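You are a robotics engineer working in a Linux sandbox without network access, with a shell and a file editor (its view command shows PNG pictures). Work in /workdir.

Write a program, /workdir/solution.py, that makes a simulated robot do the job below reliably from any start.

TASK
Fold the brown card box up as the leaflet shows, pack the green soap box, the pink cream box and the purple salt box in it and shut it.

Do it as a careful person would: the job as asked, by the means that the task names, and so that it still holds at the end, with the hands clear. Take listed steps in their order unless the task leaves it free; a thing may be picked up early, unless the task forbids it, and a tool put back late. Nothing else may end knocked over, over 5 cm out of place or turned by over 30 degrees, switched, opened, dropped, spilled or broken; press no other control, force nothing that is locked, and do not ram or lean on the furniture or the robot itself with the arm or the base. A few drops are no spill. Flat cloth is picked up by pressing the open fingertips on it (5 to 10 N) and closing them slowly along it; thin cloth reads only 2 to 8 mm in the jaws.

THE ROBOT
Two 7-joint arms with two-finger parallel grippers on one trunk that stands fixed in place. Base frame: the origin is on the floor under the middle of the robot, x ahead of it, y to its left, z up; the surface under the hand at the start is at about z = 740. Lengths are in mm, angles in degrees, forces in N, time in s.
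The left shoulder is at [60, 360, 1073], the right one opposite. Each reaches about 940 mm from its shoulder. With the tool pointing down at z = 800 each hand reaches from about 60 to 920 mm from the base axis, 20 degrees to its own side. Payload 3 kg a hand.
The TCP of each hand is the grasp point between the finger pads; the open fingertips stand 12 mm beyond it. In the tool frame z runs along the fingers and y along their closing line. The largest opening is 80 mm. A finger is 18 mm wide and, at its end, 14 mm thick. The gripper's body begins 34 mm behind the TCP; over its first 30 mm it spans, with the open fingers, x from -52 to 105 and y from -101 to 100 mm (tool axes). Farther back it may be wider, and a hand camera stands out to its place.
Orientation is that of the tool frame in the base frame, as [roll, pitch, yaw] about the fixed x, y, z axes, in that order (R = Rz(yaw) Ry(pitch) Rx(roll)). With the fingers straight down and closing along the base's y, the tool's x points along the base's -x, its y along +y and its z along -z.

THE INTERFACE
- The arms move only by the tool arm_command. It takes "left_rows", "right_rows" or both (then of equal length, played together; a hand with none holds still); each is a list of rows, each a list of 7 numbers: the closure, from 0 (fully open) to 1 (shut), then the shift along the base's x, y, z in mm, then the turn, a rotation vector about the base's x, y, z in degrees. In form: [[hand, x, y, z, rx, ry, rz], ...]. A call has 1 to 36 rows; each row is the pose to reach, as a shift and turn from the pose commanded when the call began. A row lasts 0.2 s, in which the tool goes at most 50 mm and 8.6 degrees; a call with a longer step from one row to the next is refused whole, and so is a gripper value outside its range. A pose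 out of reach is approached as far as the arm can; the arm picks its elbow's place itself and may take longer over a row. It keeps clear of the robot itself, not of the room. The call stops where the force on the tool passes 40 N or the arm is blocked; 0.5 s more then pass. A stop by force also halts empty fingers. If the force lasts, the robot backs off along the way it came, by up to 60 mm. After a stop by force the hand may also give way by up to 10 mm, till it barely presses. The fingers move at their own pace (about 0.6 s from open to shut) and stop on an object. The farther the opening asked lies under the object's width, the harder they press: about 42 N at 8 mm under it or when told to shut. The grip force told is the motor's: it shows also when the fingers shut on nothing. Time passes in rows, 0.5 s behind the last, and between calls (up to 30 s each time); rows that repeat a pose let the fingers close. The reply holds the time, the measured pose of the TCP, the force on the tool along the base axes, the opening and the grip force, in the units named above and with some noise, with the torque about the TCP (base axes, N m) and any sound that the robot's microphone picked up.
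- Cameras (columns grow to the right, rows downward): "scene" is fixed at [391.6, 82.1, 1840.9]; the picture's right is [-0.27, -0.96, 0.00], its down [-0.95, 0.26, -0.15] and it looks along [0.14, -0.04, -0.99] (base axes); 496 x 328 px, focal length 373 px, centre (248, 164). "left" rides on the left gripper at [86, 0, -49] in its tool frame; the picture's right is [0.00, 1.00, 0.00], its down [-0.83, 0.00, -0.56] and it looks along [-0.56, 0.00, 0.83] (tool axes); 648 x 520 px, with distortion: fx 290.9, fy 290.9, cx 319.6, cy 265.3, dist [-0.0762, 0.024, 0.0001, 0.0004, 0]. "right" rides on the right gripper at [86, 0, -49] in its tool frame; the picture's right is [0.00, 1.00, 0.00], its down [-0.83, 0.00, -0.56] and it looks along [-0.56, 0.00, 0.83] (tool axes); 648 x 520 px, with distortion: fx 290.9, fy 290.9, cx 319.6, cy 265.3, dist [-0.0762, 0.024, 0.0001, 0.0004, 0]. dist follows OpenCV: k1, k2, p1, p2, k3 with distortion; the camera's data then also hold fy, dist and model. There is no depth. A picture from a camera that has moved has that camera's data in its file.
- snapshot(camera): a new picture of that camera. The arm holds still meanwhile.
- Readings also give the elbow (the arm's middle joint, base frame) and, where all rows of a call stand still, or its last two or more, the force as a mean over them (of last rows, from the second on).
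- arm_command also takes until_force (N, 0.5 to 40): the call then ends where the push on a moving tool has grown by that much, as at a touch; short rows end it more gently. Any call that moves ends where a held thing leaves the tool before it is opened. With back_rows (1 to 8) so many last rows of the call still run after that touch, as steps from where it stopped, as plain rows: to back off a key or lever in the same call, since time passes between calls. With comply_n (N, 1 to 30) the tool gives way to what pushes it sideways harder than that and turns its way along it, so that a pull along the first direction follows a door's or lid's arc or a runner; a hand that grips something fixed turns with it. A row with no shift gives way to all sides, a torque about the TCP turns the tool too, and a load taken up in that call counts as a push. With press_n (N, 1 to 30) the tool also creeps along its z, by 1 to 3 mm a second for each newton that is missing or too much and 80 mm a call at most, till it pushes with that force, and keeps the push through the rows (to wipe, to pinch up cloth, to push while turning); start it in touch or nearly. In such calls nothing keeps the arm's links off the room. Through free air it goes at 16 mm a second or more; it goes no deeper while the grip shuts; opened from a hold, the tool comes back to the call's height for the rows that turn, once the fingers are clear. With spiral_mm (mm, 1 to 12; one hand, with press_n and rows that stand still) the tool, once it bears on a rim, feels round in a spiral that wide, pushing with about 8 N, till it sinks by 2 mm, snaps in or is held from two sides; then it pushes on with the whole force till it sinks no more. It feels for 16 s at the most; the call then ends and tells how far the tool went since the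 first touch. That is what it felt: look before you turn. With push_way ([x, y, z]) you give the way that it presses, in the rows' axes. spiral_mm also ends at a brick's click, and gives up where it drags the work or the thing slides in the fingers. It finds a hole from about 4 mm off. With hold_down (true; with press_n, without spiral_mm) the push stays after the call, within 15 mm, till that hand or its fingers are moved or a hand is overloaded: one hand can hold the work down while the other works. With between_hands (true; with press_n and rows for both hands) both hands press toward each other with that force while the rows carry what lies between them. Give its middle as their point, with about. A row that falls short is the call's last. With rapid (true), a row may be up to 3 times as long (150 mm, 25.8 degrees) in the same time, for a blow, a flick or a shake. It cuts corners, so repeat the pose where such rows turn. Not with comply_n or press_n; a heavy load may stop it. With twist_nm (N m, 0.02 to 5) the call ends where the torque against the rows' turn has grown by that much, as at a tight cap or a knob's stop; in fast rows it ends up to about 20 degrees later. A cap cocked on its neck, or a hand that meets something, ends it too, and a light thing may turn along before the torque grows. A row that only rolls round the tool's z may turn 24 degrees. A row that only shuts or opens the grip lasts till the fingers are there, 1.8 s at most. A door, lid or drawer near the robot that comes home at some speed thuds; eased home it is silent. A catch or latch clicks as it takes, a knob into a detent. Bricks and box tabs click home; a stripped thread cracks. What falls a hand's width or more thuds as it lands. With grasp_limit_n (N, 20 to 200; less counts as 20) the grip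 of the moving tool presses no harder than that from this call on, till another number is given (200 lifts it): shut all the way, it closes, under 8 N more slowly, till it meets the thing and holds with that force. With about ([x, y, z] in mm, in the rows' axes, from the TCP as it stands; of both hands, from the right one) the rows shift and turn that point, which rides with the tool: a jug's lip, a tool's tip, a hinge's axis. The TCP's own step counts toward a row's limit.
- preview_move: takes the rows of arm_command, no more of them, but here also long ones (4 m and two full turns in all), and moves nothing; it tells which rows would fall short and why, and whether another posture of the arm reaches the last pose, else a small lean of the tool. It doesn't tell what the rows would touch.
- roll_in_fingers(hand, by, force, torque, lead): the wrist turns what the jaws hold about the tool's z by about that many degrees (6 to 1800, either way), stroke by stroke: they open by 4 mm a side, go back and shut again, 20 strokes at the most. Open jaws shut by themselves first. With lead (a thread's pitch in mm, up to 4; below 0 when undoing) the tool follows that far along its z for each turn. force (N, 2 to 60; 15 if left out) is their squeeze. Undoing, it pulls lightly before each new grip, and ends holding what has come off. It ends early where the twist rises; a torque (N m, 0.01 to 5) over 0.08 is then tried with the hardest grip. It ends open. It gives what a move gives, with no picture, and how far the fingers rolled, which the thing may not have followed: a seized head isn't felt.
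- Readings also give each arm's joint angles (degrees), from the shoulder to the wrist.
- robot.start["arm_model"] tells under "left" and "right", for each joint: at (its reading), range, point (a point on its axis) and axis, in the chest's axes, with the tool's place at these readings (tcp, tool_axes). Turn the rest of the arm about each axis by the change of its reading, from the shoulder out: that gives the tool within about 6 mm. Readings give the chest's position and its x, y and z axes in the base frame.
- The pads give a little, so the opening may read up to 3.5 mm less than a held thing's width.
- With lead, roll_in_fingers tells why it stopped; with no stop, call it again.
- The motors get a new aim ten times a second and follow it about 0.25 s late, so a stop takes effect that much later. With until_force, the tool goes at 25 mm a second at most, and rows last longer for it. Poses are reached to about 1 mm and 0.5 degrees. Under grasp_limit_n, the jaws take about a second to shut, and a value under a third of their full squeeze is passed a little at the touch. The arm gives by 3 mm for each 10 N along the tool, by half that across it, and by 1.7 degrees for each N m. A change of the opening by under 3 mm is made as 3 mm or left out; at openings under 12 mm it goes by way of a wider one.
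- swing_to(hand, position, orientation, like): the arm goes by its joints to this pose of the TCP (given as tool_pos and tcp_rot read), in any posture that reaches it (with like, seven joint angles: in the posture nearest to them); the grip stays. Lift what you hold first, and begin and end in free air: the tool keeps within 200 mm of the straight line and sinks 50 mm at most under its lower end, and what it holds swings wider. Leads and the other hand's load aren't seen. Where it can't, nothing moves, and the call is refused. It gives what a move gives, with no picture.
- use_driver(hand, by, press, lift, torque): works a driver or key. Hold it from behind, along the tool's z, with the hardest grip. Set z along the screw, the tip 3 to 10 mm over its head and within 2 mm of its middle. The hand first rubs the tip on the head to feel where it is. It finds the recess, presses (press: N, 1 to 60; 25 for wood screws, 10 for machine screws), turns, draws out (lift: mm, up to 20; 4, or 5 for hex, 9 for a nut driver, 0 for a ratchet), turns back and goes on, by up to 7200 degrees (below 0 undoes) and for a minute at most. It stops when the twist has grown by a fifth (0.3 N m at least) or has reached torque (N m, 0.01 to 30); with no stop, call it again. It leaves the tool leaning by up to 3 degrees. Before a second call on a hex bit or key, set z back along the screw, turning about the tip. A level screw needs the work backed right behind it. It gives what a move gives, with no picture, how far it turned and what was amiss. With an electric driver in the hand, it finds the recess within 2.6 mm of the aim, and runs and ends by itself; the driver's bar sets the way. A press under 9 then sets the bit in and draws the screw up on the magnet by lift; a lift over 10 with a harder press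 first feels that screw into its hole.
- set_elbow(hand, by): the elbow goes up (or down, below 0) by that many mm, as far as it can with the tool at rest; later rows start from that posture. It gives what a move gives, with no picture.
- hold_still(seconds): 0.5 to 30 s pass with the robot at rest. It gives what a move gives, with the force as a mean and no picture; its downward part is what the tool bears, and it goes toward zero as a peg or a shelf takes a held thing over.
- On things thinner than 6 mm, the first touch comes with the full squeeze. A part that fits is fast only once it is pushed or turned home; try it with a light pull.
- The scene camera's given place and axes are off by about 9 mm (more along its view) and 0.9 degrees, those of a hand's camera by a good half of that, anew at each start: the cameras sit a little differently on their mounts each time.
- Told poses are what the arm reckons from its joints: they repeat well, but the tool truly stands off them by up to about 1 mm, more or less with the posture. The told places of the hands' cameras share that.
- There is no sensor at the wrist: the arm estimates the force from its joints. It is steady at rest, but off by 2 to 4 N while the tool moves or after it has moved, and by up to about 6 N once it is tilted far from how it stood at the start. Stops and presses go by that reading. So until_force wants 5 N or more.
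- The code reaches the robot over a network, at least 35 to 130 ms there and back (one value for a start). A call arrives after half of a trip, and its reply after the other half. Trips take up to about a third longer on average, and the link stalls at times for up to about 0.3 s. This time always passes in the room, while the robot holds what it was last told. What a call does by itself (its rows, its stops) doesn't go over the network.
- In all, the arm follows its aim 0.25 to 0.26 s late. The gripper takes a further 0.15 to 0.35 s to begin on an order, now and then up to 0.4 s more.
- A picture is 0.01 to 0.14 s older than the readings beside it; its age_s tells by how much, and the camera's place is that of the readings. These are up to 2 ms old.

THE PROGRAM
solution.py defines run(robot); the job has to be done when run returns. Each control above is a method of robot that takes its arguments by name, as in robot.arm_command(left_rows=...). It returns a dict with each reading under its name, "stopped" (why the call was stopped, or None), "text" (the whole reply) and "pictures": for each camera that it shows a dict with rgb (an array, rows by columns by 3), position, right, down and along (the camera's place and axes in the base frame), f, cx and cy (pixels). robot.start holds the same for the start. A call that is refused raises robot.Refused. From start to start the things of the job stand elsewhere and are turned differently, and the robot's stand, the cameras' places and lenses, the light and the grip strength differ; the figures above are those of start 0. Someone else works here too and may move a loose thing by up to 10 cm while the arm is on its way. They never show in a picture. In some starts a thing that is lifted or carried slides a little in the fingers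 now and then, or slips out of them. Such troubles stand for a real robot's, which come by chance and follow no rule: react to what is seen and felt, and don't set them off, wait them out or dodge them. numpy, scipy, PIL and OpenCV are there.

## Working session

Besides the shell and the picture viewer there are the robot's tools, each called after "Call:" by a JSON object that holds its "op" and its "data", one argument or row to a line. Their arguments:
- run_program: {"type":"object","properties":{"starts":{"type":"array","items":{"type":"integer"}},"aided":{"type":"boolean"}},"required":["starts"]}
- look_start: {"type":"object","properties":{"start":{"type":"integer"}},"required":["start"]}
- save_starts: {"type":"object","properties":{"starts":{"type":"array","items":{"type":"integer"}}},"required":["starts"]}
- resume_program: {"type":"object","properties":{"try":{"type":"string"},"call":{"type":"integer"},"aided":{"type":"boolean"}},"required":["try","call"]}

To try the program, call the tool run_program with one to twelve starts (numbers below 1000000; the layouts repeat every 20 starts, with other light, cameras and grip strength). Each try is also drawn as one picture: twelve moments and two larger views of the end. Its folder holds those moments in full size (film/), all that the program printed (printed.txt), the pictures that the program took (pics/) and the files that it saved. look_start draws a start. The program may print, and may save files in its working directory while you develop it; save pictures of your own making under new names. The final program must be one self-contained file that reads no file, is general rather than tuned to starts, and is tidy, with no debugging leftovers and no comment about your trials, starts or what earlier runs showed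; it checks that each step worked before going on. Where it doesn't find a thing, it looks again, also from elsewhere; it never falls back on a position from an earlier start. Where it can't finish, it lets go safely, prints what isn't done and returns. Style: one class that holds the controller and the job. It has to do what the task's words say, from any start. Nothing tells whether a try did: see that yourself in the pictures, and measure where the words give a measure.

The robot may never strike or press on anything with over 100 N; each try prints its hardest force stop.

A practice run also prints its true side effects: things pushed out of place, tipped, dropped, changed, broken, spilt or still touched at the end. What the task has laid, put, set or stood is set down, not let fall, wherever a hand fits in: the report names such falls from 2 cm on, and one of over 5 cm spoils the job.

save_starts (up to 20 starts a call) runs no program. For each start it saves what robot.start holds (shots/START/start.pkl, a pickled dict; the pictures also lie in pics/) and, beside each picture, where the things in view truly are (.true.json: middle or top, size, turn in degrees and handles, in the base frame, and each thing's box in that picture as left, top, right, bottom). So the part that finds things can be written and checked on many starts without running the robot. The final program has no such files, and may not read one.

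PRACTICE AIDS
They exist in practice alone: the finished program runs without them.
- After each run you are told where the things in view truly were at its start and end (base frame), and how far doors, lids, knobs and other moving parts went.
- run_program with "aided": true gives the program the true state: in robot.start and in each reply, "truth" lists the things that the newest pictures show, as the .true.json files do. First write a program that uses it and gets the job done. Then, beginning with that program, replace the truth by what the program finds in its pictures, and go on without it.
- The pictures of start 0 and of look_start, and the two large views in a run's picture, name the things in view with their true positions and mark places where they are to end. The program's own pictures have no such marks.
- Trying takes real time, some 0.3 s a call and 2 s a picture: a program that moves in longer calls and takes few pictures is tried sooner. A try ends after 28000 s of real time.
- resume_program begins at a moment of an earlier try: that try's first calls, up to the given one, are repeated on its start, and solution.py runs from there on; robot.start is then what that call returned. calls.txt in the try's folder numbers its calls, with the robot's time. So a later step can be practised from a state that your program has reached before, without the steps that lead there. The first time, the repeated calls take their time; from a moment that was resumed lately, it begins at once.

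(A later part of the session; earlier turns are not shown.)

Call:
{"op": "run_program", "data": {
  "starts": [64,77,79,71,75,56,60,62,63,65,66,68],
  "aided": true
}}

```text
start 64: the program ran to its end; ended at 573 s after 366 calls; force stops 1, the hardest at 40 N; side effects: none; picture: runs/052_start64/film.png
truly, at the start (base frame, mm): brown card box middle [514.0, 197.0, 741.0], turned -2.0 degrees; green soap box middle [382.0, -138.0, 751.0], turned -79.0 degrees; brown card box inside top [515.0, 198.0, 743.0], turned -2.0 degrees; pink cream box middle [592.0, -130.0, 751.0], turned 94.0 degrees; purple salt box middle [754.0, -129.0, 751.0], turned 71.0 degrees; brown card box right side middle [630.0, 192.0, 741.0], turned to -0.0 degrees (shut 90.0, open 0.0); brown card box right back ear middle [635.0, 309.0, 741.0], turned to 0.0 degrees (shut 90.0, open 0.0); brown card box back wall middle [520.0, 317.0, 741.0], turned to -0.0 degrees (shut 90.0, open 0.0); brown card box right front ear middle [625.0, 74.0, 741.0], turned to -0.0 degrees (shut 90.0, open 0.0); brown card box front wall middle [509.0, 76.0, 741.0], turned to -0.0 degrees (shut 90.0, open 0.0); brown card box wall top middle [508.0, 44.0, 741.0], turned to -0.0 degrees (shut 90.0, open 0.0); brown card box left side middle [399.0, 202.0, 741.0], turned to 0.0 degrees (shut 90.0, open 0.0); brown card box inner wall middle [507.0, 12.0, 741.0], turned to -0.0 degrees (shut 90.0, open 0.0); brown card box left back ear middle [404.0, 319.0, 741.0], turned to 0.0 degrees (shut 90.0, open 0.0); brown card box left front ear middle [394.0, 84.0, 741.0], turned to -0.0 degrees (shut 90.0, open 0.0); brown card box right lid wing middle [629.0, 432.0, 741.0], turned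 to 0.0 degrees (shut 90.0, open 0.0)
truly, at the end (base frame, mm): brown card box wall top middle [536.0, -255.0, 800.0], turned to 86.1 degrees (shut 90.0, open 0.0); brown card box front wall middle [536.0, -259.0, 771.0], turned to 89.5 degrees (shut 90.0, open 0.0); brown card box inner wall middle [536.0, -251.0, 771.0], turned to 93.2 degrees (shut 90.0, open 0.0); brown card box left side middle [453.0, -163.0, 771.0], turned to 89.5 degrees (shut 90.0, open 0.0); brown card box left lid wing middle [461.0, -159.0, 774.0], turned to 96.5 degrees (shut 90.0, open 0.0); brown card box lid middle [540.0, -160.0, 797.0], turned to 93.5 degrees (shut 90.0, open 0.0); brown card box right side middle [626.0, -171.0, 771.0], turned to 89.5 degrees (shut 90.0, open 0.0)
truly, parts that move: brown card box right side turns from 90 (shut) to 0 (open) degrees: -0 at the start, -0 to 149.6 on the way, 89.5 at the end; brown card box right back ear turns from 90 (shut) to 0 (open) degrees: 0 at the start, -38.2 to 159 on the way, 89.7 at the end; brown card box back wall turns from 90 (shut) to 0 (open) degrees: -0 at the start, -0.2 to 88.3 on the way, 87.9 at the end; brown card box right front ear turns from 90 (shut) to 0 (open) degrees: -0 at the start, -38.2 to 151.1 on the way, 89.6 at the end; brown card box front wall turns from 90 (shut) to 0 (open) degrees: -0 at the start, -0 to 90.8 on the way, 89.5 at the end; brown card box wall top turns from 90 (shut) to 0 (open) degrees: -0 at the start, -0 to 93.2 on the way, 86.1 at the end; brown card box left side turns from 90 (shut) to 0 (open) degrees: 0 at the start, 0 to 155.2 on the way, 89.5 at the end; brown card box inner wall turns from 90 (shut) to 0 (open) degrees: -0 at the start, -1.6 to 107.8 on the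 way, 93.2 at the end
Trouble trying to fold the far wing: the crease stands at only 0 degrees.
Trouble trying to fold the far wing: a move was cut short (stopped in row 2 (right hand): the force on the tool passed its limit at 40 N (the readings are from after the stop); the commanded pose is now the measured one).
The box is folded, packed and shut.

start 77: the program ran to its end; ended at 121 s after 106 calls; force stops 5, the hardest at 40 N; side effects: none; picture: runs/052_start77/film.png
truly, at the start (base frame, mm): brown card box middle [439.0, 46.0, 741.0], turned 21.0 degrees; green soap box middle [494.0, -261.0, 751.0], turned 26.0 degrees; brown card box inside top [439.0, 47.0, 743.0], turned 21.0 degrees; pink cream box middle [412.0, -391.0, 751.0], turned -136.0 degrees; purple salt box middle [605.0, -242.0, 751.0], turned -135.0 degrees; brown card box right front ear middle [589.0, -23.0, 741.0], turned to -0.0 degrees (shut 90.0, open 0.0); brown card box right side middle [547.0, 87.0, 741.0], turned to -0.0 degrees (shut 90.0, open 0.0); brown card box front wall middle [483.0, -67.0, 741.0], turned to -0.0 degrees (shut 90.0, open 0.0); leaflet middle [830.0, 179.0, 873.0], turned -96.0 degrees; brown card box wall top middle [494.0, -97.0, 741.0], turned to -0.0 degrees (shut 90.0, open 0.0); brown card box inner wall middle [506.0, -127.0, 741.0], turned to -0.0 degrees (shut 90.0, open 0.0); brown card box right back ear middle [505.0, 197.0, 741.0], turned to 0.0 degrees (shut 90.0, open 0.0); brown card box back wall middle [396.0, 158.0, 741.0], turned to -0.0 degrees (shut 90.0, open 0.0); brown card box left front ear middle [374.0, -106.0, 741.0], turned to -0.0 degrees (shut 90.0, open 0.0); brown card box left side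 middle [331.0, 4.0, 741.0], turned to 0.0 degrees (shut 90.0, open 0.0); brown card box right lid wing middle [451.0, 307.0, 741.0], turned to 0.0 degrees (shut 90.0, open 0.0)
truly, at the end (base frame, mm): brown card box middle [459.0, 54.0, 741.0], turned 27.0 degrees; green soap box middle [494.0, -261.0, 751.0], turned 26.0 degrees; brown card box inside top [458.0, 56.0, 743.0], turned 27.0 degrees; pink cream box middle [412.0, -391.0, 751.0], turned -136.0 degrees; purple salt box middle [605.0, -242.0, 751.0], turned -135.0 degrees; brown card box right lid wing middle [443.0, 315.0, 742.0], turned to 0.0 degrees (shut 90.0, open 0.0); brown card box lid flap middle [301.0, 363.0, 741.0], turned to -0.0 degrees (shut 90.0, open 0.0); brown card box lid middle [352.0, 264.0, 741.0], turned to 0.0 degrees (shut 90.0, open 0.0); brown card box right back ear middle [509.0, 211.0, 742.0], turned to 0.3 degrees (shut 90.0, open 0.0); brown card box left lid wing middle [257.0, 220.0, 742.0], turned to 0.1 degrees (shut 90.0, open 0.0); brown card box back wall middle [404.0, 162.0, 741.0], turned to 0.0 degrees (shut 90.0, open 0.0); brown card box left back ear middle [320.0, 115.0, 769.0], turned to -0.8 degrees (shut 90.0, open 0.0); brown card box left front ear middle [427.0, -94.0, 769.0], turned to -0.8 degrees (shut 90.0, open 0.0); brown card box inner wall middle [543.0, -111.0, 742.0], turned to -0.0 degrees (shut 90.0, open 0.0); brown card box right side middle [562.0, 107.0, 742.0], turned to 0.1 degrees (shut 90.0, open 0.0); brown card box wall top middle [529.0, -82.0, 742.0], turned to -0.0 degrees (shut 90.0, open 0.0)
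truly, parts that move: brown card box right front ear turns from 90 (shut) to 0 (open) degrees: -0 at the start, -0 to 0.1 on the way, 0.1 at the end; brown card box right side turns from 90 (shut) to 0 (open) degrees: -0 at the start, -0 to 0.2 on the way, 0.1 at the end; brown card box front wall turns from 90 (shut) to 0 (open) degrees: -0 at the start, -0 to 0.3 on the way, 0.1 at the end; brown card box wall top turns from 90 (shut) to 0 (open) degrees: -0 at the start, -0 to -0 on the way, -0 at the end; brown card box inner wall turns from 90 (shut) to 0 (open) degrees: -0 at the start, -0 to -0 on the way, -0 at the end; brown card box right back ear turns from 90 (shut) to 0 (open) degrees: 0 at the start, 0 to 0.3 on the way, 0.3 at the end; brown card box back wall turns from 90 (shut) to 0 (open) degrees: -0 at the start, -0 to -0 on the way, 0 at the end; brown card box left front ear turns from 90 (shut) to 0 (open) degrees: -0 at the start, -8.1 to -0 on the way, -0.8 at the end
Trouble trying to raise the first side: a move was cut short (stopped in row 15 (left hand): the force on the tool passed its limit at 40 N (the readings are from after the stop); the commanded pose is now the measured one).
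Trouble trying to raise the first side: a move was cut short (stopped in row 3 (right hand): the force on the tool passed its limit at 40 N (the readings are from after the stop); the commanded pose is now the measured one).
Trouble trying to raise the first side: a move was cut short (stopped in row 1 (right hand): the force on the tool passed its limit at 40 N (the readings are from after the stop); the commanded pose is now the measured one).
Trouble trying to raise the first side: a move was cut short (stopped in row 1 (right hand): the force on the tool passed its limit at 40 N (the readings are from after the stop); the commanded pose is now the measured one).
Trouble trying to raise the first side: a move was cut short (stopped in row 1 (right hand): the force on the tool passed its limit at 40 N (the readings are from after the stop); the commanded pose is now the measured one).
Not done: raise the first side, bring the blank within reach, raise the second side, fold the far front ear, fold the near front ear, lift the front wall, roll the inner wall in, lock the tabs, fold the near back ear, fold the far back ear, fold the back wall, pack the green soap box, pack the pink cream box, pack the purple salt box, lay the lid out, fold the near wing, bring the lid within reach, fold the far wing, fold the flap, shut the lid.

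start 79: the program ran to its end; ended at 132 s after 118 calls; force stops 5, the hardest at 40 N; side effects: none; picture: runs/052_start79/film.png
truly, at the start (base frame, mm): brown card box middle [452.0, 136.0, 741.0], turned -2.0 degrees; green soap box middle [511.0, -344.0, 751.0], turned 150.0 degrees; brown card box inside top [453.0, 138.0, 743.0], turned -2.0 degrees; pink cream box middle [416.0, -308.0, 751.0], turned 109.0 degrees; purple salt box middle [530.0, -171.0, 751.0], turned -20.0 degrees; brown card box right side middle [568.0, 131.0, 741.0], turned to -0.0 degrees (shut 90.0, open 0.0); brown card box right back ear middle [573.0, 249.0, 741.0], turned to 0.0 degrees (shut 90.0, open 0.0); brown card box back wall middle [458.0, 257.0, 741.0], turned to -0.0 degrees (shut 90.0, open 0.0); leaflet middle [791.0, 249.0, 873.0], turned -110.0 degrees; brown card box right front ear middle [563.0, 14.0, 741.0], turned to -0.0 degrees (shut 90.0, open 0.0); brown card box front wall middle [447.0, 15.0, 741.0], turned to -0.0 degrees (shut 90.0, open 0.0); brown card box right lid wing middle [567.0, 371.0, 741.0], turned to 0.0 degrees (shut 90.0, open 0.0); brown card box left side middle [337.0, 141.0, 741.0], turned to -0.0 degrees (shut 90.0, open 0.0); brown card box wall top middle [446.0, -17.0, 741.0], turned to -0.0 degrees (shut 90.0, open 0.0); brown card box lid middle [462.0, 372.0, 741.0], turned to 0.0 degrees (shut 90.0, open 0.0); brown card box left back ear middle [342.0, 258.0, 741.0], turned to 0.0 degrees (shut 90.0, open 0.0)
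truly, at the end (base frame, mm): brown card box middle [479.0, 140.0, 741.0], turned 4.0 degrees; green soap box middle [511.0, -344.0, 751.0], turned 150.0 degrees; brown card box inside top [479.0, 141.0, 743.0], turned 4.0 degrees; pink cream box middle [416.0, -308.0, 751.0], turned 109.0 degrees; purple salt box middle [530.0, -171.0, 751.0], turned -20.0 degrees; brown card box lid flap middle [456.0, 486.0, 741.0], turned to -0.0 degrees (shut 90.0, open 0.0); brown card box left lid wing middle [358.0, 372.0, 742.0], turned to 0.1 degrees (shut 90.0, open 0.0); brown card box lid middle [463.0, 376.0, 741.0], turned to 0.0 degrees (shut 90.0, open 0.0); brown card box right lid wing middle [568.0, 386.0, 742.0], turned to 0.0 degrees (shut 90.0, open 0.0); brown card box left back ear middle [371.0, 250.0, 767.0], turned to -1.0 degrees (shut 90.0, open 0.0); brown card box back wall middle [471.0, 260.0, 741.0], turned to 0.0 degrees (shut 90.0, open 0.0); brown card box right back ear middle [587.0, 265.0, 742.0], turned to 0.1 degrees (shut 90.0, open 0.0); brown card box left side middle [380.0, 133.0, 768.0], turned to 63.2 degrees (shut 90.0, open 0.0); brown card box inner wall middle [492.0, -45.0, 742.0], turned to -0.0 degrees (shut 90.0, open 0.0); brown card box wall top middle [490.0, -13.0, 742.0], turned to -0.0 degrees (shut 90.0, open 0.0); brown card box right side middle [595.0, 148.0, 742.0], turned to 0.1 degrees (shut 90.0, open 0.0)
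truly, parts that move: brown card box right side turns from 90 (shut) to 0 (open) degrees: -0 at the start, -0 to 0.1 on the way, 0.1 at the end; brown card box right back ear turns from 90 (shut) to 0 (open) degrees: 0 at the start, 0 to 0.1 on the way, 0.1 at the end; brown card box back wall turns from 90 (shut) to 0 (open) degrees: -0 at the start, -0 to -0 on the way, 0 at the end; brown card box right front ear turns from 90 (shut) to 0 (open) degrees: -0 at the start, -0 to 0.2 on the way, 0.2 at the end; brown card box front wall turns from 90 (shut) to 0 (open) degrees: -0 at the start, -0 to 0.2 on the way, 0.1 at the end; brown card box right lid wing turns from 90 (shut) to 0 (open) degrees: 0 at the start, 0 to 0 on the way, 0 at the end; brown card box left side turns from 90 (shut) to 0 (open) degrees: -0 at the start, -0 to 136.9 on the way, 63.2 at the end; brown card box wall top turns from 90 (shut) to 0 (open) degrees: -0 at the start, -0 to -0 on the way, -0 at the end
Trouble trying to raise the first side: a move was cut short (stopped in row 15 (left hand): the force on the tool passed its limit at 40 N (the readings are from after the stop); the commanded pose is now the measured one).
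Trouble trying to raise the first side: a move was cut short (stopped in row 1 (right hand): the force on the tool passed its limit at 40 N (the readings are from after the stop); the commanded pose is now the measured one).
Trouble trying to raise the first side: a move was cut short (stopped in row 1 (right hand): the force on the tool passed its limit at 40 N (the readings are from after the stop); the commanded pose is now the measured one).
Trouble trying to raise the first side: a move was cut short (stopped in row 4 (right hand): the force on the tool passed its limit at 40 N (the readings are from after the stop); the commanded pose is now the measured one).
Trouble trying to raise the first side: a move was cut short (stopped in row 3 (right hand): the force on the tool passed its limit at 40 N (the readings are from after the stop); the commanded pose is now the measured one).
Not done: raise the first side, bring the blank within reach, raise the second side, fold the far front ear, fold the near front ear, lift the front wall, roll the inner wall in, lock the tabs, fold the near back ear, fold the far back ear, fold the back wall, pack the green soap box, pack the pink cream box, pack the purple salt box, lay the lid out, fold the near wing, bring the lid within reach, fold the far wing, fold the flap, shut the lid.

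start 71: the program ran to its end; ended at 504 s after 313 calls; force stops 0; side effects: none; picture: runs/052_start71/film.png
truly, at the start (base frame, mm): brown card box middle [508.0, 233.0, 741.0], turned 6.0 degrees; green soap box middle [409.0, -63.0, 751.0], turned -112.0 degrees; brown card box inside top [507.0, 235.0, 743.0], turned 6.0 degrees; pink cream box middle [529.0, -86.0, 751.0], turned 118.0 degrees; purple salt box middle [649.0, -87.0, 751.0], turned 112.0 degrees; leaflet middle [763.0, 292.0, 873.0], turned -82.0 degrees; brown card box right back ear middle [610.0, 363.0, 741.0], turned to 0.0 degrees (shut 90.0, open 0.0); brown card box back wall middle [495.0, 353.0, 741.0], turned to -0.0 degrees (shut 90.0, open 0.0); brown card box right side middle [623.0, 246.0, 741.0], turned to -0.0 degrees (shut 90.0, open 0.0); brown card box right lid wing middle [586.0, 483.0, 741.0], turned to 0.0 degrees (shut 90.0, open 0.0); brown card box lid middle [482.0, 468.0, 741.0], turned to 0.0 degrees (shut 90.0, open 0.0); brown card box left back ear middle [380.0, 338.0, 741.0], turned to 0.0 degrees (shut 90.0, open 0.0); brown card box right front ear middle [635.0, 129.0, 741.0], turned to -0.0 degrees (shut 90.0, open 0.0); brown card box left lid wing middle [378.0, 460.0, 741.0], turned to 0.0 degrees (shut 90.0, open 0.0); brown card box left side middle [393.0, 221.0, 741.0], turned to 0.0 degrees (shut 90.0, open 0.0); brown card box front wall middle [521.0, 113.0, 741.0], turned to -0.0 degrees (shut 90.0, open 0.0)
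truly, at the end (base frame, mm): brown card box wall top middle [454.0, -238.0, 800.0], turned to 85.3 degrees (shut 90.0, open 0.0); brown card box front wall middle [454.0, -241.0, 771.0], turned to 89.5 degrees (shut 90.0, open 0.0); brown card box inner wall middle [454.0, -234.0, 771.0], turned to 94.0 degrees (shut 90.0, open 0.0); brown card box left side middle [358.0, -159.0, 771.0], turned to 89.5 degrees (shut 90.0, open 0.0); brown card box lid middle [444.0, -143.0, 797.0], turned to 93.4 degrees (shut 90.0, open 0.0); brown card box left lid wing middle [365.0, -154.0, 775.0], turned to 96.6 degrees (shut 90.0, open 0.0); leaflet middle [763.0, 292.0, 873.0], turned -82.0 degrees; stepped wall panel middle [571.0, -792.0, 789.0], turned -90.0 degrees; brown card box right side middle [531.0, -141.0, 771.0], turned to 89.5 degrees (shut 90.0, open 0.0)
truly, parts that move: brown card box right back ear turns from 90 (shut) to 0 (open) degrees: 0 at the start, -34.8 to 157.7 on the way, 89.5 at the end; brown card box back wall turns from 90 (shut) to 0 (open) degrees: -0 at the start, -0.1 to 89.5 on the way, 87.9 at the end; brown card box right side turns from 90 (shut) to 0 (open) degrees: -0 at the start, -0 to 148.7 on the way, 89.5 at the end; brown card box right lid wing turns from 90 (shut) to 0 (open) degrees: 0 at the start, 0 to 167 on the way, 96.5 at the end; brown card box lid turns from 90 (shut) to 0 (open) degrees: 0 at the start, -2.6 to 93.4 on the way, 93.4 at the end; brown card box left back ear turns from 90 (shut) to 0 (open) degrees: 0 at the start, -52.4 to 159.1 on the way, 89.6 at the end; brown card box right front ear turns from 90 (shut) to 0 (open) degrees: -0 at the start, -34.8 to 150.4 on the way, 89.6 at the end; brown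 card box left lid wing turns from 90 (shut) to 0 (open) degrees: 0 at the start, 0 to 167.3 on the way, 96.6 at the end
The box is folded, packed and shut.

start 75: the program ran to its end; ended at 508 s after 307 calls; force stops 0; side effects: none; picture: runs/052_start75/film.png
truly, at the start (base frame, mm): brown card box middle [584.0, 67.0, 741.0], turned 1.0 degrees; green soap box middle [480.0, -239.0, 751.0], turned 173.0 degrees; brown card box inside top [584.0, 69.0, 743.0], turned 1.0 degrees; pink cream box middle [620.0, -201.0, 751.0], turned 9.0 degrees; purple salt box middle [636.0, -338.0, 751.0], turned -67.0 degrees; brown card box back wall middle [582.0, 188.0, 741.0], turned to -0.0 degrees (shut 90.0, open 0.0); brown card box right back ear middle [697.0, 187.0, 741.0], turned to 0.0 degrees (shut 90.0, open 0.0); brown card box right side middle [700.0, 69.0, 741.0], turned to -0.0 degrees (shut 90.0, open 0.0); brown card box left back ear middle [466.0, 183.0, 741.0], turned to 0.0 degrees (shut 90.0, open 0.0); brown card box left side middle [468.0, 65.0, 741.0], turned to 0.0 degrees (shut 90.0, open 0.0); brown card box lid middle [580.0, 303.0, 741.0], turned to 0.0 degrees (shut 90.0, open 0.0); brown card box right lid wing middle [685.0, 309.0, 741.0], turned to 0.0 degrees (shut 90.0, open 0.0); brown card box front wall middle [586.0, -54.0, 741.0], turned to -0.0 degrees (shut 90.0, open 0.0); brown card box left lid wing middle [475.0, 305.0, 741.0], turned to 0.0 degrees (shut 90.0, open 0.0); brown card box right front ear middle [702.0, -48.0, 741.0], turned to -0.0 degrees (shut 90.0, open 0.0); brown card box wall top middle [587.0, -86.0, 741.0], turned to -0.0 degrees (shut 90.0, open 0.0)
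truly, at the end (base frame, mm): brown card box wall top middle [548.0, -235.0, 800.0], turned to 86.6 degrees (shut 90.0, open 0.0); brown card box front wall middle [549.0, -238.0, 771.0], turned to 89.5 degrees (shut 90.0, open 0.0); brown card box inner wall middle [548.0, -231.0, 771.0], turned to 92.7 degrees (shut 90.0, open 0.0); brown card box left side middle [451.0, -158.0, 771.0], turned to 89.6 degrees (shut 90.0, open 0.0); brown card box left lid wing middle [458.0, -153.0, 774.0], turned to 96.8 degrees (shut 90.0, open 0.0); brown card box lid middle [537.0, -140.0, 797.0], turned to 93.7 degrees (shut 90.0, open 0.0)
truly, parts that move: brown card box back wall turns from 90 (shut) to 0 (open) degrees: -0 at the start, -0.1 to 90 on the way, 87.9 at the end; brown card box right back ear turns from 90 (shut) to 0 (open) degrees: 0 at the start, -30.9 to 158.9 on the way, 89.5 at the end; brown card box right side turns from 90 (shut) to 0 (open) degrees: -0 at the start, -0 to 147.8 on the way, 89.6 at the end; brown card box left back ear turns from 90 (shut) to 0 (open) degrees: 0 at the start, -52 to 157.2 on the way, 89.6 at the end; brown card box left side turns from 90 (shut) to 0 (open) degrees: 0 at the start, 0 to 153.1 on the way, 89.6 at the end; brown card box lid turns from 90 (shut) to 0 (open) degrees: 0 at the start, -2.5 to 93.7 on the way, 93.7 at the end; brown card box right lid wing turns from 90 (shut) to 0 (open) degrees: 0 at the start, 0 to 166.5 on the way, 96.4 at the end; brown card box front wall turns from 90 (shut) to 0 (open) degrees: -0 at the start, -0 to 90.8 on the way, 89.5 at the end
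The box is folded, packed and shut.

start 56: the program ran to its end; ended at 122 s after 106 calls; force stops 5, the hardest at 40 N; side effects: none; picture: runs/052_start56/film.png
truly, at the start (base frame, mm): brown card box middle [443.0, 124.0, 741.0], turned 14.0 degrees; green soap box middle [340.0, -260.0, 751.0], turned 4.0 degrees; brown card box inside top [443.0, 125.0, 743.0], turned 14.0 degrees; pink cream box middle [629.0, -128.0, 751.0], turned -118.0 degrees; purple salt box middle [580.0, -277.0, 751.0], turned 16.0 degrees; brown card box right side middle [556.0, 151.0, 741.0], turned to -0.0 degrees (shut 90.0, open 0.0); brown card box back wall middle [415.0, 241.0, 741.0], turned to -0.0 degrees (shut 90.0, open 0.0); brown card box right back ear middle [528.0, 265.0, 741.0], turned to 0.0 degrees (shut 90.0, open 0.0); brown card box right front ear middle [583.0, 37.0, 741.0], turned to -0.0 degrees (shut 90.0, open 0.0); brown card box front wall middle [472.0, 6.0, 741.0], turned to -0.0 degrees (shut 90.0, open 0.0); brown card box left side middle [331.0, 96.0, 741.0], turned to -0.0 degrees (shut 90.0, open 0.0); brown card box inner wall middle [487.0, -56.0, 741.0], turned to -0.0 degrees (shut 90.0, open 0.0); brown card box wall top middle [480.0, -25.0, 741.0], turned to -0.0 degrees (shut 90.0, open 0.0); brown card box left back ear middle [303.0, 210.0, 741.0], turned to 0.0 degrees (shut 90.0, open 0.0); leaflet middle [799.0, 112.0, 873.0], turned -88.0 degrees; brown card box left front ear middle [359.0, -18.0, 741.0], turned to -0.0 degrees (shut 90.0, open 0.0)
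truly, at the end (base frame, mm): brown card box middle [460.0, 130.0, 741.0], turned 20.0 degrees; green soap box middle [340.0, -260.0, 751.0], turned 4.0 degrees; brown card box inside top [460.0, 132.0, 743.0], turned 20.0 degrees; pink cream box middle [629.0, -128.0, 751.0], turned -118.0 degrees; purple salt box middle [580.0, -277.0, 751.0], turned 16.0 degrees; brown card box lid flap middle [344.0, 457.0, 742.0], turned to 0.0 degrees (shut 90.0, open 0.0); brown card box right lid wing middle [479.0, 391.0, 742.0], turned to 0.1 degrees (shut 90.0, open 0.0); brown card box lid middle [381.0, 353.0, 741.0], turned to 0.0 degrees (shut 90.0, open 0.0); brown card box left lid wing middle [281.0, 321.0, 742.0], turned to 0.1 degrees (shut 90.0, open 0.0); brown card box back wall middle [420.0, 244.0, 741.0], turned to -0.0 degrees (shut 90.0, open 0.0); brown card box right back ear middle [530.0, 280.0, 742.0], turned to 0.1 degrees (shut 90.0, open 0.0); brown card box left back ear middle [330.0, 209.0, 769.0], turned to -2.1 degrees (shut 90.0, open 0.0); brown card box right side middle [570.0, 169.0, 742.0], turned to 0.2 degrees (shut 90.0, open 0.0); brown card box left side middle [370.0, 98.0, 769.0], turned to 71.6 degrees (shut 90.0, open 0.0); brown card box left front ear middle [409.0, -13.0, 769.0], turned to -2.1 degrees (shut 90.0, open 0.0); brown card box inner wall middle [522.0, -44.0, 742.0], turned to -0.0 degrees (shut 90.0, open 0.0)
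truly, parts that move: brown card box right side turns from 90 (shut) to 0 (open) degrees: -0 at the start, -0 to 0.2 on the way, 0.2 at the end; brown card box back wall turns from 90 (shut) to 0 (open) degrees: -0 at the start, -0 to -0 on the way, -0 at the end; brown card box right back ear turns from 90 (shut) to 0 (open) degrees: 0 at the start, 0 to 0.1 on the way, 0.1 at the end; brown card box right front ear turns from 90 (shut) to 0 (open) degrees: -0 at the start, -0 to 0.1 on the way, 0.1 at the end; brown card box front wall turns from 90 (shut) to 0 (open) degrees: -0 at the start, -0 to 0.4 on the way, 0.1 at the end; brown card box left side turns from 90 (shut) to 0 (open) degrees: -0 at the start, -0 to 140.1 on the way, 71.6 at the end; brown card box inner wall turns from 90 (shut) to 0 (open) degrees: -0 at the start, -0 to -0 on the way, -0 at the end; brown card box wall top turns from 90 (shut) to 0 (open) degrees: -0 at the start, -0 to -0 on the way, -0 at the end
Trouble trying to raise the first side: a move was cut short (stopped in row 15 (left hand): the force on the tool passed its limit at 40 N (the readings are from after the stop); the commanded pose is now the measured one).
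Trouble trying to raise the first side: a move was cut short (stopped in row 1 (right hand): the force on the tool passed its limit at 40 N (the readings are from after the stop); the commanded pose is now the measured one).
Trouble trying to raise the first side: a move was cut short (stopped in row 1 (right hand): the force on the tool passed its limit at 40 N (the readings are from after the stop); the commanded pose is now the measured one).
Trouble trying to raise the first side: a move was cut short (stopped in row 3 (right hand): the force on the tool passed its limit at 40 N (the readings are from after the stop); the commanded pose is now the measured one).
Trouble trying to raise the first side: a move was cut short (stopped in row 1 (right hand): the force on the tool passed its limit at 40 N (the readings are from after the stop); the commanded pose is now the measured one).
Not done: raise the first side, bring the blank within reach, raise the second side, fold the far front ear, fold the near front ear, lift the front wall, roll the inner wall in, lock the tabs, fold the near back ear, fold the far back ear, fold the back wall, pack the green soap box, pack the pink cream box, pack the purple salt box, lay the lid out, fold the near wing, bring the lid within reach, fold the far wing, fold the flap, shut the lid.

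start 60: the program ran to its end; ended at 244 s after 163 calls; force stops 4, the hardest at 52 N; side effects: none; picture: runs/052_start60/film.png
truly, at the start (base frame, mm): brown card box middle [687.0, 136.0, 741.0], turned 35.0 degrees; green soap box middle [445.0, -235.0, 751.0], turned -121.0 degrees; brown card box inside top [686.0, 138.0, 743.0], turned 35.0 degrees; pink cream box middle [558.0, -128.0, 751.0], turned -115.0 degrees; purple salt box middle [445.0, -75.0, 751.0], turned 100.0 degrees; brown card box back wall middle [617.0, 235.0, 741.0], turned to -0.0 degrees (shut 90.0, open 0.0); brown card box lid middle [550.0, 329.0, 741.0], turned to 0.0 degrees (shut 90.0, open 0.0); brown card box right lid wing middle [634.0, 393.0, 741.0], turned to 0.0 degrees (shut 90.0, open 0.0); brown card box right back ear middle [713.0, 299.0, 741.0], turned to 0.0 degrees (shut 90.0, open 0.0); brown card box left lid wing middle [463.0, 272.0, 741.0], turned to 0.0 degrees (shut 90.0, open 0.0); brown card box left back ear middle [525.0, 166.0, 741.0], turned to 0.0 degrees (shut 90.0, open 0.0); brown card box lid flap middle [487.0, 420.0, 741.0], turned to 0.0 degrees (shut 90.0, open 0.0); brown card box right side middle [781.0, 203.0, 741.0], turned to -0.0 degrees (shut 90.0, open 0.0); brown card box left side middle [592.0, 69.0, 741.0], turned to 0.0 degrees (shut 90.0, open 0.0); brown card box left front ear middle [660.0, -27.0, 741.0], turned to -0.0 degrees (shut 90.0, open 0.0); brown card box inner wall middle [793.0, -15.0, 741.0], turned to -0.0 degrees (shut 90.0, open 0.0)
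truly, at the end (base frame, mm): brown card box middle [542.0, 211.0, 741.0], turned -11.0 degrees; green soap box middle [445.0, -235.0, 751.0], turned -121.0 degrees; brown card box inside top [542.0, 213.0, 743.0], turned -11.0 degrees; pink cream box middle [558.0, -128.0, 751.0], turned -115.0 degrees; purple salt box middle [445.0, -75.0, 751.0], turned 100.0 degrees; brown card box left lid wing middle [483.0, 466.0, 742.0], turned to 0.1 degrees (shut 90.0, open 0.0); brown card box left back ear middle [470.0, 344.0, 770.0], turned to -13.8 degrees (shut 90.0, open 0.0); brown card box lid flap middle [606.0, 552.0, 742.0], turned to 0.6 degrees (shut 90.0, open 0.0); brown card box lid middle [586.0, 443.0, 741.0], turned to -0.0 degrees (shut 90.0, open 0.0); brown card box back wall middle [564.0, 330.0, 741.0], turned to 0.0 degrees (shut 90.0, open 0.0); brown card box left side middle [455.0, 228.0, 771.0], turned to 86.3 degrees (shut 90.0, open 0.0); brown card box right lid wing middle [689.0, 427.0, 742.0], turned to 0.2 degrees (shut 90.0, open 0.0); brown card box right back ear middle [657.0, 309.0, 770.0], turned to -12.2 degrees (shut 90.0, open 0.0)
truly, parts that move: brown card box back wall turns from 90 (shut) to 0 (open) degrees: -0 at the start, -0.5 to 2.1 on the way, 0 at the end; brown card box lid turns from 90 (shut) to 0 (open) degrees: 0 at the start, -0.1 to 2.4 on the way, -0 at the end; brown card box right lid wing turns from 90 (shut) to 0 (open) degrees: 0 at the start, 0 to 0.2 on the way, 0.2 at the end; brown card box right back ear turns from 90 (shut) to 0 (open) degrees: 0 at the start, -29 to 0.1 on the way, -12.2 at the end; brown card box left lid wing turns from 90 (shut) to 0 (open) degrees: 0 at the start, 0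 to 0.1 on the way, 0.1 at the end; brown card box left back ear turns from 90 (shut) to 0 (open) degrees: 0 at the start, -33.5 to 0.1 on the way, -13.8 at the end; brown card box lid flap turns from 90 (shut) to 0 (open) degrees: 0 at the start, 0 to 0.6 on the way, 0.6 at the end; brown card box right side turns from 90 (shut) to 0 (open) degrees: -0 at the start, -0 to 147.4 on the way, 85.7 at the end
Trouble trying to lock the tabs: the tabs did not click home.
Trouble trying to lock the tabs: a move was cut short (stopped in row 6 (right hand): the force on the tool passed its limit at 40 N (the readings are from after the stop); the commanded pose is now the measured one).
Trouble trying to lock the tabs: a move was cut short (stopped in row 6 (right hand): the force on the tool passed its limit at 52 N (the readings are from after the stop); the commanded pose is now the measured one).
Trouble trying to lock the tabs: a move was cut short (stopped in row 5 (right hand): the force on the tool passed its limit at 40 N (the readings are from after the stop); the commanded pose is now the measured one).
Trouble trying to lock the tabs: a move was cut short (stopped in row 6 (right hand): the force on the tool passed its limit at 46 N (the readings are from after the stop); the commanded pose is now the measured one).
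Not done: lock the tabs, fold the near back ear, fold the far back ear, fold the back wall, pack the green soap box, pack the pink cream box, pack the purple salt box, lay the lid out, fold the near wing, bring the lid within reach, fold the far wing, fold the flap, shut the lid.

start 62: the program ran to its end; ended at 543 s after 330 calls; force stops 0; side effects: none; picture: runs/052_start62/film.png
truly, at the start (base frame, mm): brown card box middle [515.0, 122.0, 741.0], turned 6.0 degrees; green soap box middle [447.0, -246.0, 751.0], turned -50.0 degrees; brown card box inside top [515.0, 124.0, 743.0], turned 6.0 degrees; pink cream box middle [549.0, -190.0, 751.0], turned 133.0 degrees; purple salt box middle [701.0, -127.0, 751.0], turned -135.0 degrees; brown card box back wall middle [502.0, 243.0, 741.0], turned to -0.0 degrees (shut 90.0, open 0.0); brown card box left side middle [400.0, 110.0, 741.0], turned to 0.0 degrees (shut 90.0, open 0.0); brown card box left back ear middle [387.0, 227.0, 741.0], turned to 0.0 degrees (shut 90.0, open 0.0); brown card box right side middle [630.0, 135.0, 741.0], turned to -0.0 degrees (shut 90.0, open 0.0); brown card box right back ear middle [617.0, 252.0, 741.0], turned to 0.0 degrees (shut 90.0, open 0.0); brown card box front wall middle [528.0, 2.0, 741.0], turned to -0.0 degrees (shut 90.0, open 0.0); brown card box lid middle [489.0, 357.0, 741.0], turned to 0.0 degrees (shut 90.0, open 0.0); brown card box left front ear middle [413.0, -7.0, 741.0], turned to -0.0 degrees (shut 90.0, open 0.0); brown card box left lid wing middle [384.0, 349.0, 741.0], turned to 0.0 degrees (shut 90.0, open 0.0); brown card box wall top middle [532.0, -30.0, 741.0], turned to -0.0 degrees (shut 90.0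, open 0.0); brown card box right front ear middle [643.0, 18.0, 741.0], turned to -0.0 degrees (shut 90.0, open 0.0)
truly, at the end (base frame, mm): brown card box wall top middle [543.0, -213.0, 800.0], turned to 86.7 degrees (shut 90.0, open 0.0); brown card box front wall middle [543.0, -216.0, 771.0], turned to 89.5 degrees (shut 90.0, open 0.0); brown card box inner wall middle [543.0, -209.0, 771.0], turned to 92.6 degrees (shut 90.0, open 0.0); brown card box left side middle [454.0, -127.0, 771.0], turned to 89.6 degrees (shut 90.0, open 0.0); brown card box left lid wing middle [461.0, -122.0, 774.0], turned to 97.4 degrees (shut 90.0, open 0.0); brown card box lid middle [540.0, -117.0, 797.0], turned to 93.9 degrees (shut 90.0, open 0.0); brown card box right side middle [627.0, -122.0, 771.0], turned to 89.6 degrees (shut 90.0, open 0.0)
truly, parts that move: brown card box back wall turns from 90 (shut) to 0 (open) degrees: -0 at the start, -0.4 to 90.1 on the way, 88 at the end; brown card box left side turns from 90 (shut) to 0 (open) degrees: 0 at the start, 0 to 154.2 on the way, 89.6 at the end; brown card box left back ear turns from 90 (shut) to 0 (open) degrees: 0 at the start, -55.8 to 155.8 on the way, 89.6 at the end; brown card box right side turns from 90 (shut) to 0 (open) degrees: -0 at the start, -0 to 150.9 on the way, 89.6 at the end; brown card box right back ear turns from 90 (shut) to 0 (open) degrees: 0 at the start, -43.3 to 158 on the way, 89.7 at the end; brown card box front wall turns from 90 (shut) to 0 (open) degrees: -0 at the start, -0 to 90.9 on the way, 89.5 at the end; brown card box lid turns from 90 (shut) to 0 (open) degrees: 0 at the start, -2.5 to 93.9 on the way, 93.9 at the end; brown card box left front ear turns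 from 90 (shut) to 0 (open) degrees: -0 at the start, -55.8 to 150.8 on the way, 89.6 at the end
Trouble trying to fold the near wing: the crease stands at only 4 degrees.
The box is folded, packed and shut.

start 63: the program ran to its end; ended at 242 s after 166 calls; force stops 4, the hardest at 46 N; side effects: none; picture: runs/052_start63/film.png
truly, at the start (base frame, mm): brown card box middle [651.0, 56.0, 741.0], turned 19.0 degrees; green soap box middle [451.0, -79.0, 751.0], turned 140.0 degrees; brown card box inside top [651.0, 58.0, 743.0], turned 19.0 degrees; pink cream box middle [504.0, -362.0, 751.0], turned -73.0 degrees; purple salt box middle [690.0, -346.0, 751.0], turned -32.0 degrees; brown card box back wall middle [612.0, 171.0, 741.0], turned to -0.0 degrees (shut 90.0, open 0.0); brown card box right back ear middle [723.0, 205.0, 741.0], turned to 0.0 degrees (shut 90.0, open 0.0); brown card box left front ear middle [580.0, -92.0, 741.0], turned to -0.0 degrees (shut 90.0, open 0.0); brown card box right side middle [761.0, 94.0, 741.0], turned to -0.0 degrees (shut 90.0, open 0.0); brown card box left back ear middle [504.0, 130.0, 741.0], turned to 0.0 degrees (shut 90.0, open 0.0); brown card box lid middle [575.0, 280.0, 741.0], turned to 0.0 degrees (shut 90.0, open 0.0); brown card box left side middle [542.0, 19.0, 741.0], turned to 0.0 degrees (shut 90.0, open 0.0); brown card box right lid wing middle [673.0, 317.0, 741.0], turned to 0.0 degrees (shut 90.0, open 0.0); brown card box left lid wing middle [475.0, 250.0, 741.0], turned to 0.0 degrees (shut 90.0, open 0.0); brown card box front wall middle [690.0, -58.0, 741.0], turned to -0.0 degrees (shut 90.0, open 0.0); leaflet middle [942.0, 76.0, 873.0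], turned -80.0 degrees
truly, at the end (base frame, mm): brown card box middle [540.0, 210.0, 742.0], turned -11.0 degrees; green soap box middle [451.0, -79.0, 751.0], turned 140.0 degrees; brown card box inside top [540.0, 211.0, 743.0], turned -11.0 degrees; pink cream box middle [504.0, -362.0, 751.0], turned -73.0 degrees; purple salt box middle [690.0, -346.0, 751.0], turned -32.0 degrees; brown card box left lid wing middle [483.0, 465.0, 742.0], turned to 0.1 degrees (shut 90.0, open 0.0); brown card box left back ear middle [468.0, 343.0, 770.0], turned to -14.1 degrees (shut 90.0, open 0.0); brown card box lid flap middle [606.0, 550.0, 742.0], turned to 0.6 degrees (shut 90.0, open 0.0); brown card box lid middle [585.0, 442.0, 741.0], turned to 0.0 degrees (shut 90.0, open 0.0); brown card box back wall middle [563.0, 328.0, 742.0], turned to -0.0 degrees (shut 90.0, open 0.0); brown card box left side middle [453.0, 227.0, 771.0], turned to 86.2 degrees (shut 90.0, open 0.0); brown card box right lid wing middle [689.0, 425.0, 742.0], turned to 0.1 degrees (shut 90.0, open 0.0); brown card box right back ear middle [655.0, 306.0, 770.0], turned to -12.2 degrees (shut 90.0, open 0.0)
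truly, parts that move: brown card box back wall turns from 90 (shut) to 0 (open) degrees: -0 at the start, -0.6 to 2.3 on the way, -0 at the end; brown card box right back ear turns from 90 (shut) to 0 (open) degrees: 0 at the start, -29 to 0.1 on the way, -12.2 at the end; brown card box left front ear turns from 90 (shut) to 0 (open) degrees: -0 at the start, -33.7 to 150.7 on the way, 83.5 at the end; brown card box right side turns from 90 (shut) to 0 (open) degrees: -0 at the start, -0 to 147.4 on the way, 85.6 at the end; brown card box left back ear turns from 90 (shut) to 0 (open) degrees: 0 at the start, -33.7 to 0.1 on the way, -14.1 at the end; brown card box lid turns from 90 (shut) to 0 (open) degrees: 0 at the start, -0.1 to 2.6 on the way, 0 at the end; brown card box left side turns from 90 (shut) to 0 (open) degrees: 0 at the start, 0 to 148.4 on the way, 86.2 at the end; brown card box right lid wing turns from 90 (shut) to 0 (open) degrees: 0 at the start, 0 to 0.1 on the way, 0.1 at the end
Trouble trying to lock the tabs: the tabs did not click home.
Trouble trying to lock the tabs: a move was cut short (stopped in row 5 (right hand): the force on the tool passed its limit at 40 N (the readings are from after the stop); the commanded pose is now the measured one).
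Trouble trying to lock the tabs: a move was cut short (stopped in row 5 (right hand): the force on the tool passed its limit at 40 N (the readings are from after the stop); the commanded pose is now the measured one).
Trouble trying to lock the tabs: a move was cut short (stopped in row 6 (right hand): the force on the tool passed its limit at 46 N (the readings are from after the stop); the commanded pose is now the measured one).
Trouble trying to lock the tabs: a move was cut short (stopped in row 5 (right hand): the force on the tool passed its limit at 40 N (the readings are from after the stop); the commanded pose is now the measured one).
Not done: lock the tabs, fold the near back ear, fold the far back ear, fold the back wall, pack the green soap box, pack the pink cream box, pack the purple salt box, lay the lid out, fold the near wing, bring the lid within reach, fold the far wing, fold the flap, shut the lid.

start 65: the program ran to its end; ended at 518 s after 317 calls; force stops 0; side effects: none; picture: runs/052_start65/film.png
truly, at the start (base frame, mm): brown card box middle [593.0, -9.0, 741.0], turned -20.0 degrees; green soap box middle [531.0, -321.0, 751.0], turned -174.0 degrees; brown card box inside top [594.0, -7.0, 743.0], turned -20.0 degrees; pink cream box middle [676.0, -299.0, 751.0], turned 20.0 degrees; purple salt box middle [435.0, -312.0, 751.0], turned -126.0 degrees; brown card box left side middle [485.0, 31.0, 741.0], turned to 0.0 degrees (shut 90.0, open 0.0); brown card box left front ear middle [444.0, -79.0, 741.0], turned to -0.0 degrees (shut 90.0, open 0.0); brown card box left back ear middle [526.0, 142.0, 741.0], turned to 0.0 degrees (shut 90.0, open 0.0); brown card box inner wall middle [529.0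, -182.0, 741.0], turned to -0.0 degrees (shut 90.0, open 0.0); brown card box wall top middle [540.0, -152.0, 741.0], turned to -0.0 degrees (shut 90.0, open 0.0); brown card box front wall middle [551.0, -122.0, 741.0], turned to -0.0 degrees (shut 90.0, open 0.0); brown card box back wall middle [635.0, 104.0, 741.0], turned to -0.0 degrees (shut 90.0, open 0.0); brown card box right front ear middle [660.0, -159.0, 741.0], turned to -0.0 degrees (shut 90.0, open 0.0); brown card box left lid wing middle [578.0, 252.0, 741.0], turned to 0.0 degrees (shut 90.0, open 0.0); brown card box lid middle [675.0, 213.0, 741.0], turned to 0.0 degrees (shut 90.0, open 0.0); brown card box right side middle [701.0, -49.0, 741.0], turned to -0.0 degrees (shut 90.0, open 0.0)
truly, at the end (base frame, mm): brown card box wall top middle [554.0, -233.0, 800.0], turned to 86.2 degrees (shut 90.0, open 0.0); brown card box front wall middle [554.0, -236.0, 771.0], turned to 89.5 degrees (shut 90.0, open 0.0); brown card box inner wall middle [554.0, -229.0, 771.0], turned to 93.1 degrees (shut 90.0, open 0.0); brown card box left side middle [465.0, -147.0, 771.0], turned to 89.5 degrees (shut 90.0, open 0.0); brown card box left lid wing middle [472.0, -143.0, 775.0], turned to 96.3 degrees (shut 90.0, open 0.0); brown card box lid middle [551.0, -137.0, 798.0], turned to 93.3 degrees (shut 90.0, open 0.0)
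truly, parts that move: brown card box left side turns from 90 (shut) to 0 (open) degrees: 0 at the start, 0 to 153.5 on the way, 89.5 at the end; brown card box left front ear turns from 90 (shut) to 0 (open) degrees: -0 at the start, -53.3 to 150.3 on the way, 89.6 at the end; brown card box left back ear turns from 90 (shut) to 0 (open) degrees: 0 at the start, -53.2 to 158.3 on the way, 89.6 at the end; brown card box inner wall turns from 90 (shut) to 0 (open) degrees: -0 at the start, -1.5 to 109.5 on the way, 93.1 at the end; brown card box wall top turns from 90 (shut) to 0 (open) degrees: -0 at the start, -0 to 96.1 on the way, 86.2 at the end; brown card box front wall turns from 90 (shut) to 0 (open) degrees: -0 at the start, -0 to 90.8 on the way, 89.5 at the end; brown card box back wall turns from 90 (shut) to 0 (open) degrees: -0 at the start, -0.1 to 88.1 on the way, 87.9 at the end; brown card box right front ear turns from 90 (shut) to 0 (open) degrees: -0 at the start, -35.3 to 150.4 on the way, 89.6 at the end
The box is folded, packed and shut.

start 66: the program ran to its end; ended at 533 s after 334 calls; force stops 1, the hardest at 40 N; side effects: none; picture: runs/052_start66/film.png
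truly, at the start (base frame, mm): brown card box middle [516.0, 198.0, 741.0], turned 16.0 degrees; green soap box middle [432.0, -163.0, 751.0], turned -105.0 degrees; brown card box inside top [516.0, 199.0, 743.0], turned 16.0 degrees; pink cream box middle [581.0, -196.0, 751.0], turned 94.0 degrees; purple salt box middle [582.0, -52.0, 751.0], turned 177.0 degrees; brown card box back wall middle [482.0, 314.0, 741.0], turned to -0.0 degrees (shut 90.0, open 0.0); brown card box right back ear middle [594.0, 343.0, 741.0], turned to 0.0 degrees (shut 90.0, open 0.0); brown card box right side middle [627.0, 230.0, 741.0], turned to -0.0 degrees (shut 90.0, open 0.0); brown card box left back ear middle [372.0, 278.0, 741.0], turned to 0.0 degrees (shut 90.0, open 0.0); brown card box left side middle [405.0, 165.0, 741.0], turned to 0.0 degrees (shut 90.0, open 0.0); brown card box lid middle [450.0, 424.0, 741.0], turned to 0.0 degrees (shut 90.0, open 0.0); brown card box front wall middle [550.0, 82.0, 741.0], turned to -0.0 degrees (shut 90.0, open 0.0); brown card box right lid wing middle [550.0, 457.0, 741.0], turned to 0.0 degrees (shut 90.0, open 0.0); brown card box inner wall middle [568.0, 20.0, 741.0], turned to -0.0 degrees (shut 90.0, open 0.0); brown card box right front ear middle [660.0, 117.0, 741.0], turned to -0.0 degrees (shut 90.0, open 0.0); brown card box left lid wing middle [349.0, 399.0, 741.0], turned to 0.0 degrees (shut 90.0, open 0.0)
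truly, at the end (base frame, mm): brown card box wall top middle [552.0, -235.0, 800.0], turned to 85.8 degrees (shut 90.0, open 0.0); brown card box front wall middle [552.0, -238.0, 771.0], turned to 89.5 degrees (shut 90.0, open 0.0); brown card box inner wall middle [552.0, -231.0, 771.0], turned to 93.5 degrees (shut 90.0, open 0.0); brown card box left side middle [463.0, -148.0, 771.0], turned to 89.6 degrees (shut 90.0, open 0.0); brown card box left lid wing middle [470.0, -144.0, 774.0], turned to 95.5 degrees (shut 90.0, open 0.0); brown card box lid middle [550.0, -139.0, 797.0], turned to 93.9 degrees (shut 90.0, open 0.0)
truly, parts that move: brown card box back wall turns from 90 (shut) to 0 (open) degrees: -0 at the start, -0.2 to 89.7 on the way, 88 at the end; brown card box right back ear turns from 90 (shut) to 0 (open) degrees: 0 at the start, -30.9 to 159.3 on the way, 89.7 at the end; brown card box right side turns from 90 (shut) to 0 (open) degrees: -0 at the start, -0 to 147.8 on the way, 89.6 at the end; brown card box left back ear turns from 90 (shut) to 0 (open) degrees: 0 at the start, -44 to 157 on the way, 89.7 at the end; brown card box left side turns from 90 (shut) to 0 (open) degrees: 0 at the start, 0 to 151 on the way, 89.6 at the end; brown card box lid turns from 90 (shut) to 0 (open) degrees: 0 at the start, -2.5 to 93.9 on the way, 93.9 at the end; brown card box front wall turns from 90 (shut) to 0 (open) degrees: -0 at the start, -0 to 91.3 on the way, 89.5 at the end; brown card box right lid wing turns from 90 (shut) to 0 (open) degrees: 0 at the start, 0 to 166.1 on the way, 95.9 at the end
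Trouble trying to raise the first side: a move was cut short (stopped in row 15 (left hand): the force on the tool passed its limit at 40 N (the readings are from after the stop); the commanded pose is now the measured one).
The box is folded, packed and shut.

start 68: the program ran to its end; ended at 522 s after 329 calls; force stops 1, the hardest at 44 N; side effects: none; picture: runs/052_start68/film.png
truly, at the start (base frame, mm): brown card box middle [519.0, 142.0, 741.0], turned 1.0 degrees; green soap box middle [564.0, -214.0, 751.0], turned -152.0 degrees; brown card box inside top [519.0, 144.0, 743.0], turned 1.0 degrees; pink cream box middle [545.0, -302.0, 751.0], turned -11.0 degrees; purple salt box middle [765.0, -258.0, 751.0], turned -108.0 degrees; brown card box back wall middle [517.0, 263.0, 741.0], turned to -0.0 degrees (shut 90.0, open 0.0); brown card box right side middle [635.0, 144.0, 741.0], turned to -0.0 degrees (shut 90.0, open 0.0); brown card box right back ear middle [632.0, 262.0, 741.0], turned to 0.0 degrees (shut 90.0, open 0.0); brown card box left side middle [403.0, 140.0, 741.0], turned to -0.0 degrees (shut 90.0, open 0.0); brown card box left back ear middle [401.0, 258.0, 741.0], turned to 0.0 degrees (shut 90.0, open 0.0); brown card box front wall middle [521.0, 22.0, 741.0], turned to -0.0 degrees (shut 90.0, open 0.0); brown card box right front ear middle [636.0, 27.0, 741.0], turned to -0.0 degrees (shut 90.0, open 0.0); brown card box lid middle [515.0, 379.0, 741.0], turned to 0.0 degrees (shut 90.0, open 0.0); brown card box right lid wing middle [620.0, 384.0, 741.0], turned to 0.0 degrees (shut 90.0, open 0.0); brown card box wall top middle [521.0, -11.0, 741.0], turned to -0.0 degrees (shut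 90.0, open 0.0); brown card box left front ear middle [405.0, 23.0, 741.0], turned to -0.0 degrees (shut 90.0, open 0.0)
truly, at the end (base frame, mm): brown card box wall top middle [554.0, -232.0, 800.0], turned to 83.6 degrees (shut 90.0, open 0.0); brown card box front wall middle [554.0, -235.0, 771.0], turned to 89.6 degrees (shut 90.0, open 0.0); brown card box inner wall middle [554.0, -228.0, 772.0], turned to 95.6 degrees (shut 90.0, open 0.0); brown card box left side middle [465.0, -146.0, 771.0], turned to 89.6 degrees (shut 90.0, open 0.0); brown card box left lid wing middle [472.0, -142.0, 774.0], turned to 97.2 degrees (shut 90.0, open 0.0); brown card box lid middle [551.0, -136.0, 797.0], turned to 93.8 degrees (shut 90.0, open 0.0)
truly, parts that move: brown card box back wall turns from 90 (shut) to 0 (open) degrees: -0 at the start, -0.2 to 88.9 on the way, 88 at the end; brown card box right side turns from 90 (shut) to 0 (open) degrees: -0 at the start, -0 to 148.8 on the way, 89.6 at the end; brown card box right back ear turns from 90 (shut) to 0 (open) degrees: 0 at the start, -35.1 to 156.3 on the way, 89.7 at the end; brown card box left side turns from 90 (shut) to 0 (open) degrees: -0 at the start, -0 to 154.7 on the way, 89.6 at the end; brown card box left back ear turns from 90 (shut) to 0 (open) degrees: 0 at the start, -57.3 to 157.5 on the way, 89.7 at the end; brown card box front wall turns from 90 (shut) to 0 (open) degrees: -0 at the start, -0 to 91 on the way, 89.6 at the end; brown card box right front ear turns from 90 (shut) to 0 (open) degrees: -0 at the start, -35.2 to 150 on the way, 89.6 at the end; brown card box lid turns from 90 (shut) to 0 (open) degrees: 0 at the start, -2.5 to 93.8 on the way, 93.8 at the end
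Trouble trying to fold the near wing: a move was cut short (stopped in row 14 (left hand): the force on the tool passed its limit at 44 N (the readings are from after the stop); the commanded pose is now the measured one).
The box is folded, packed and shut.
```

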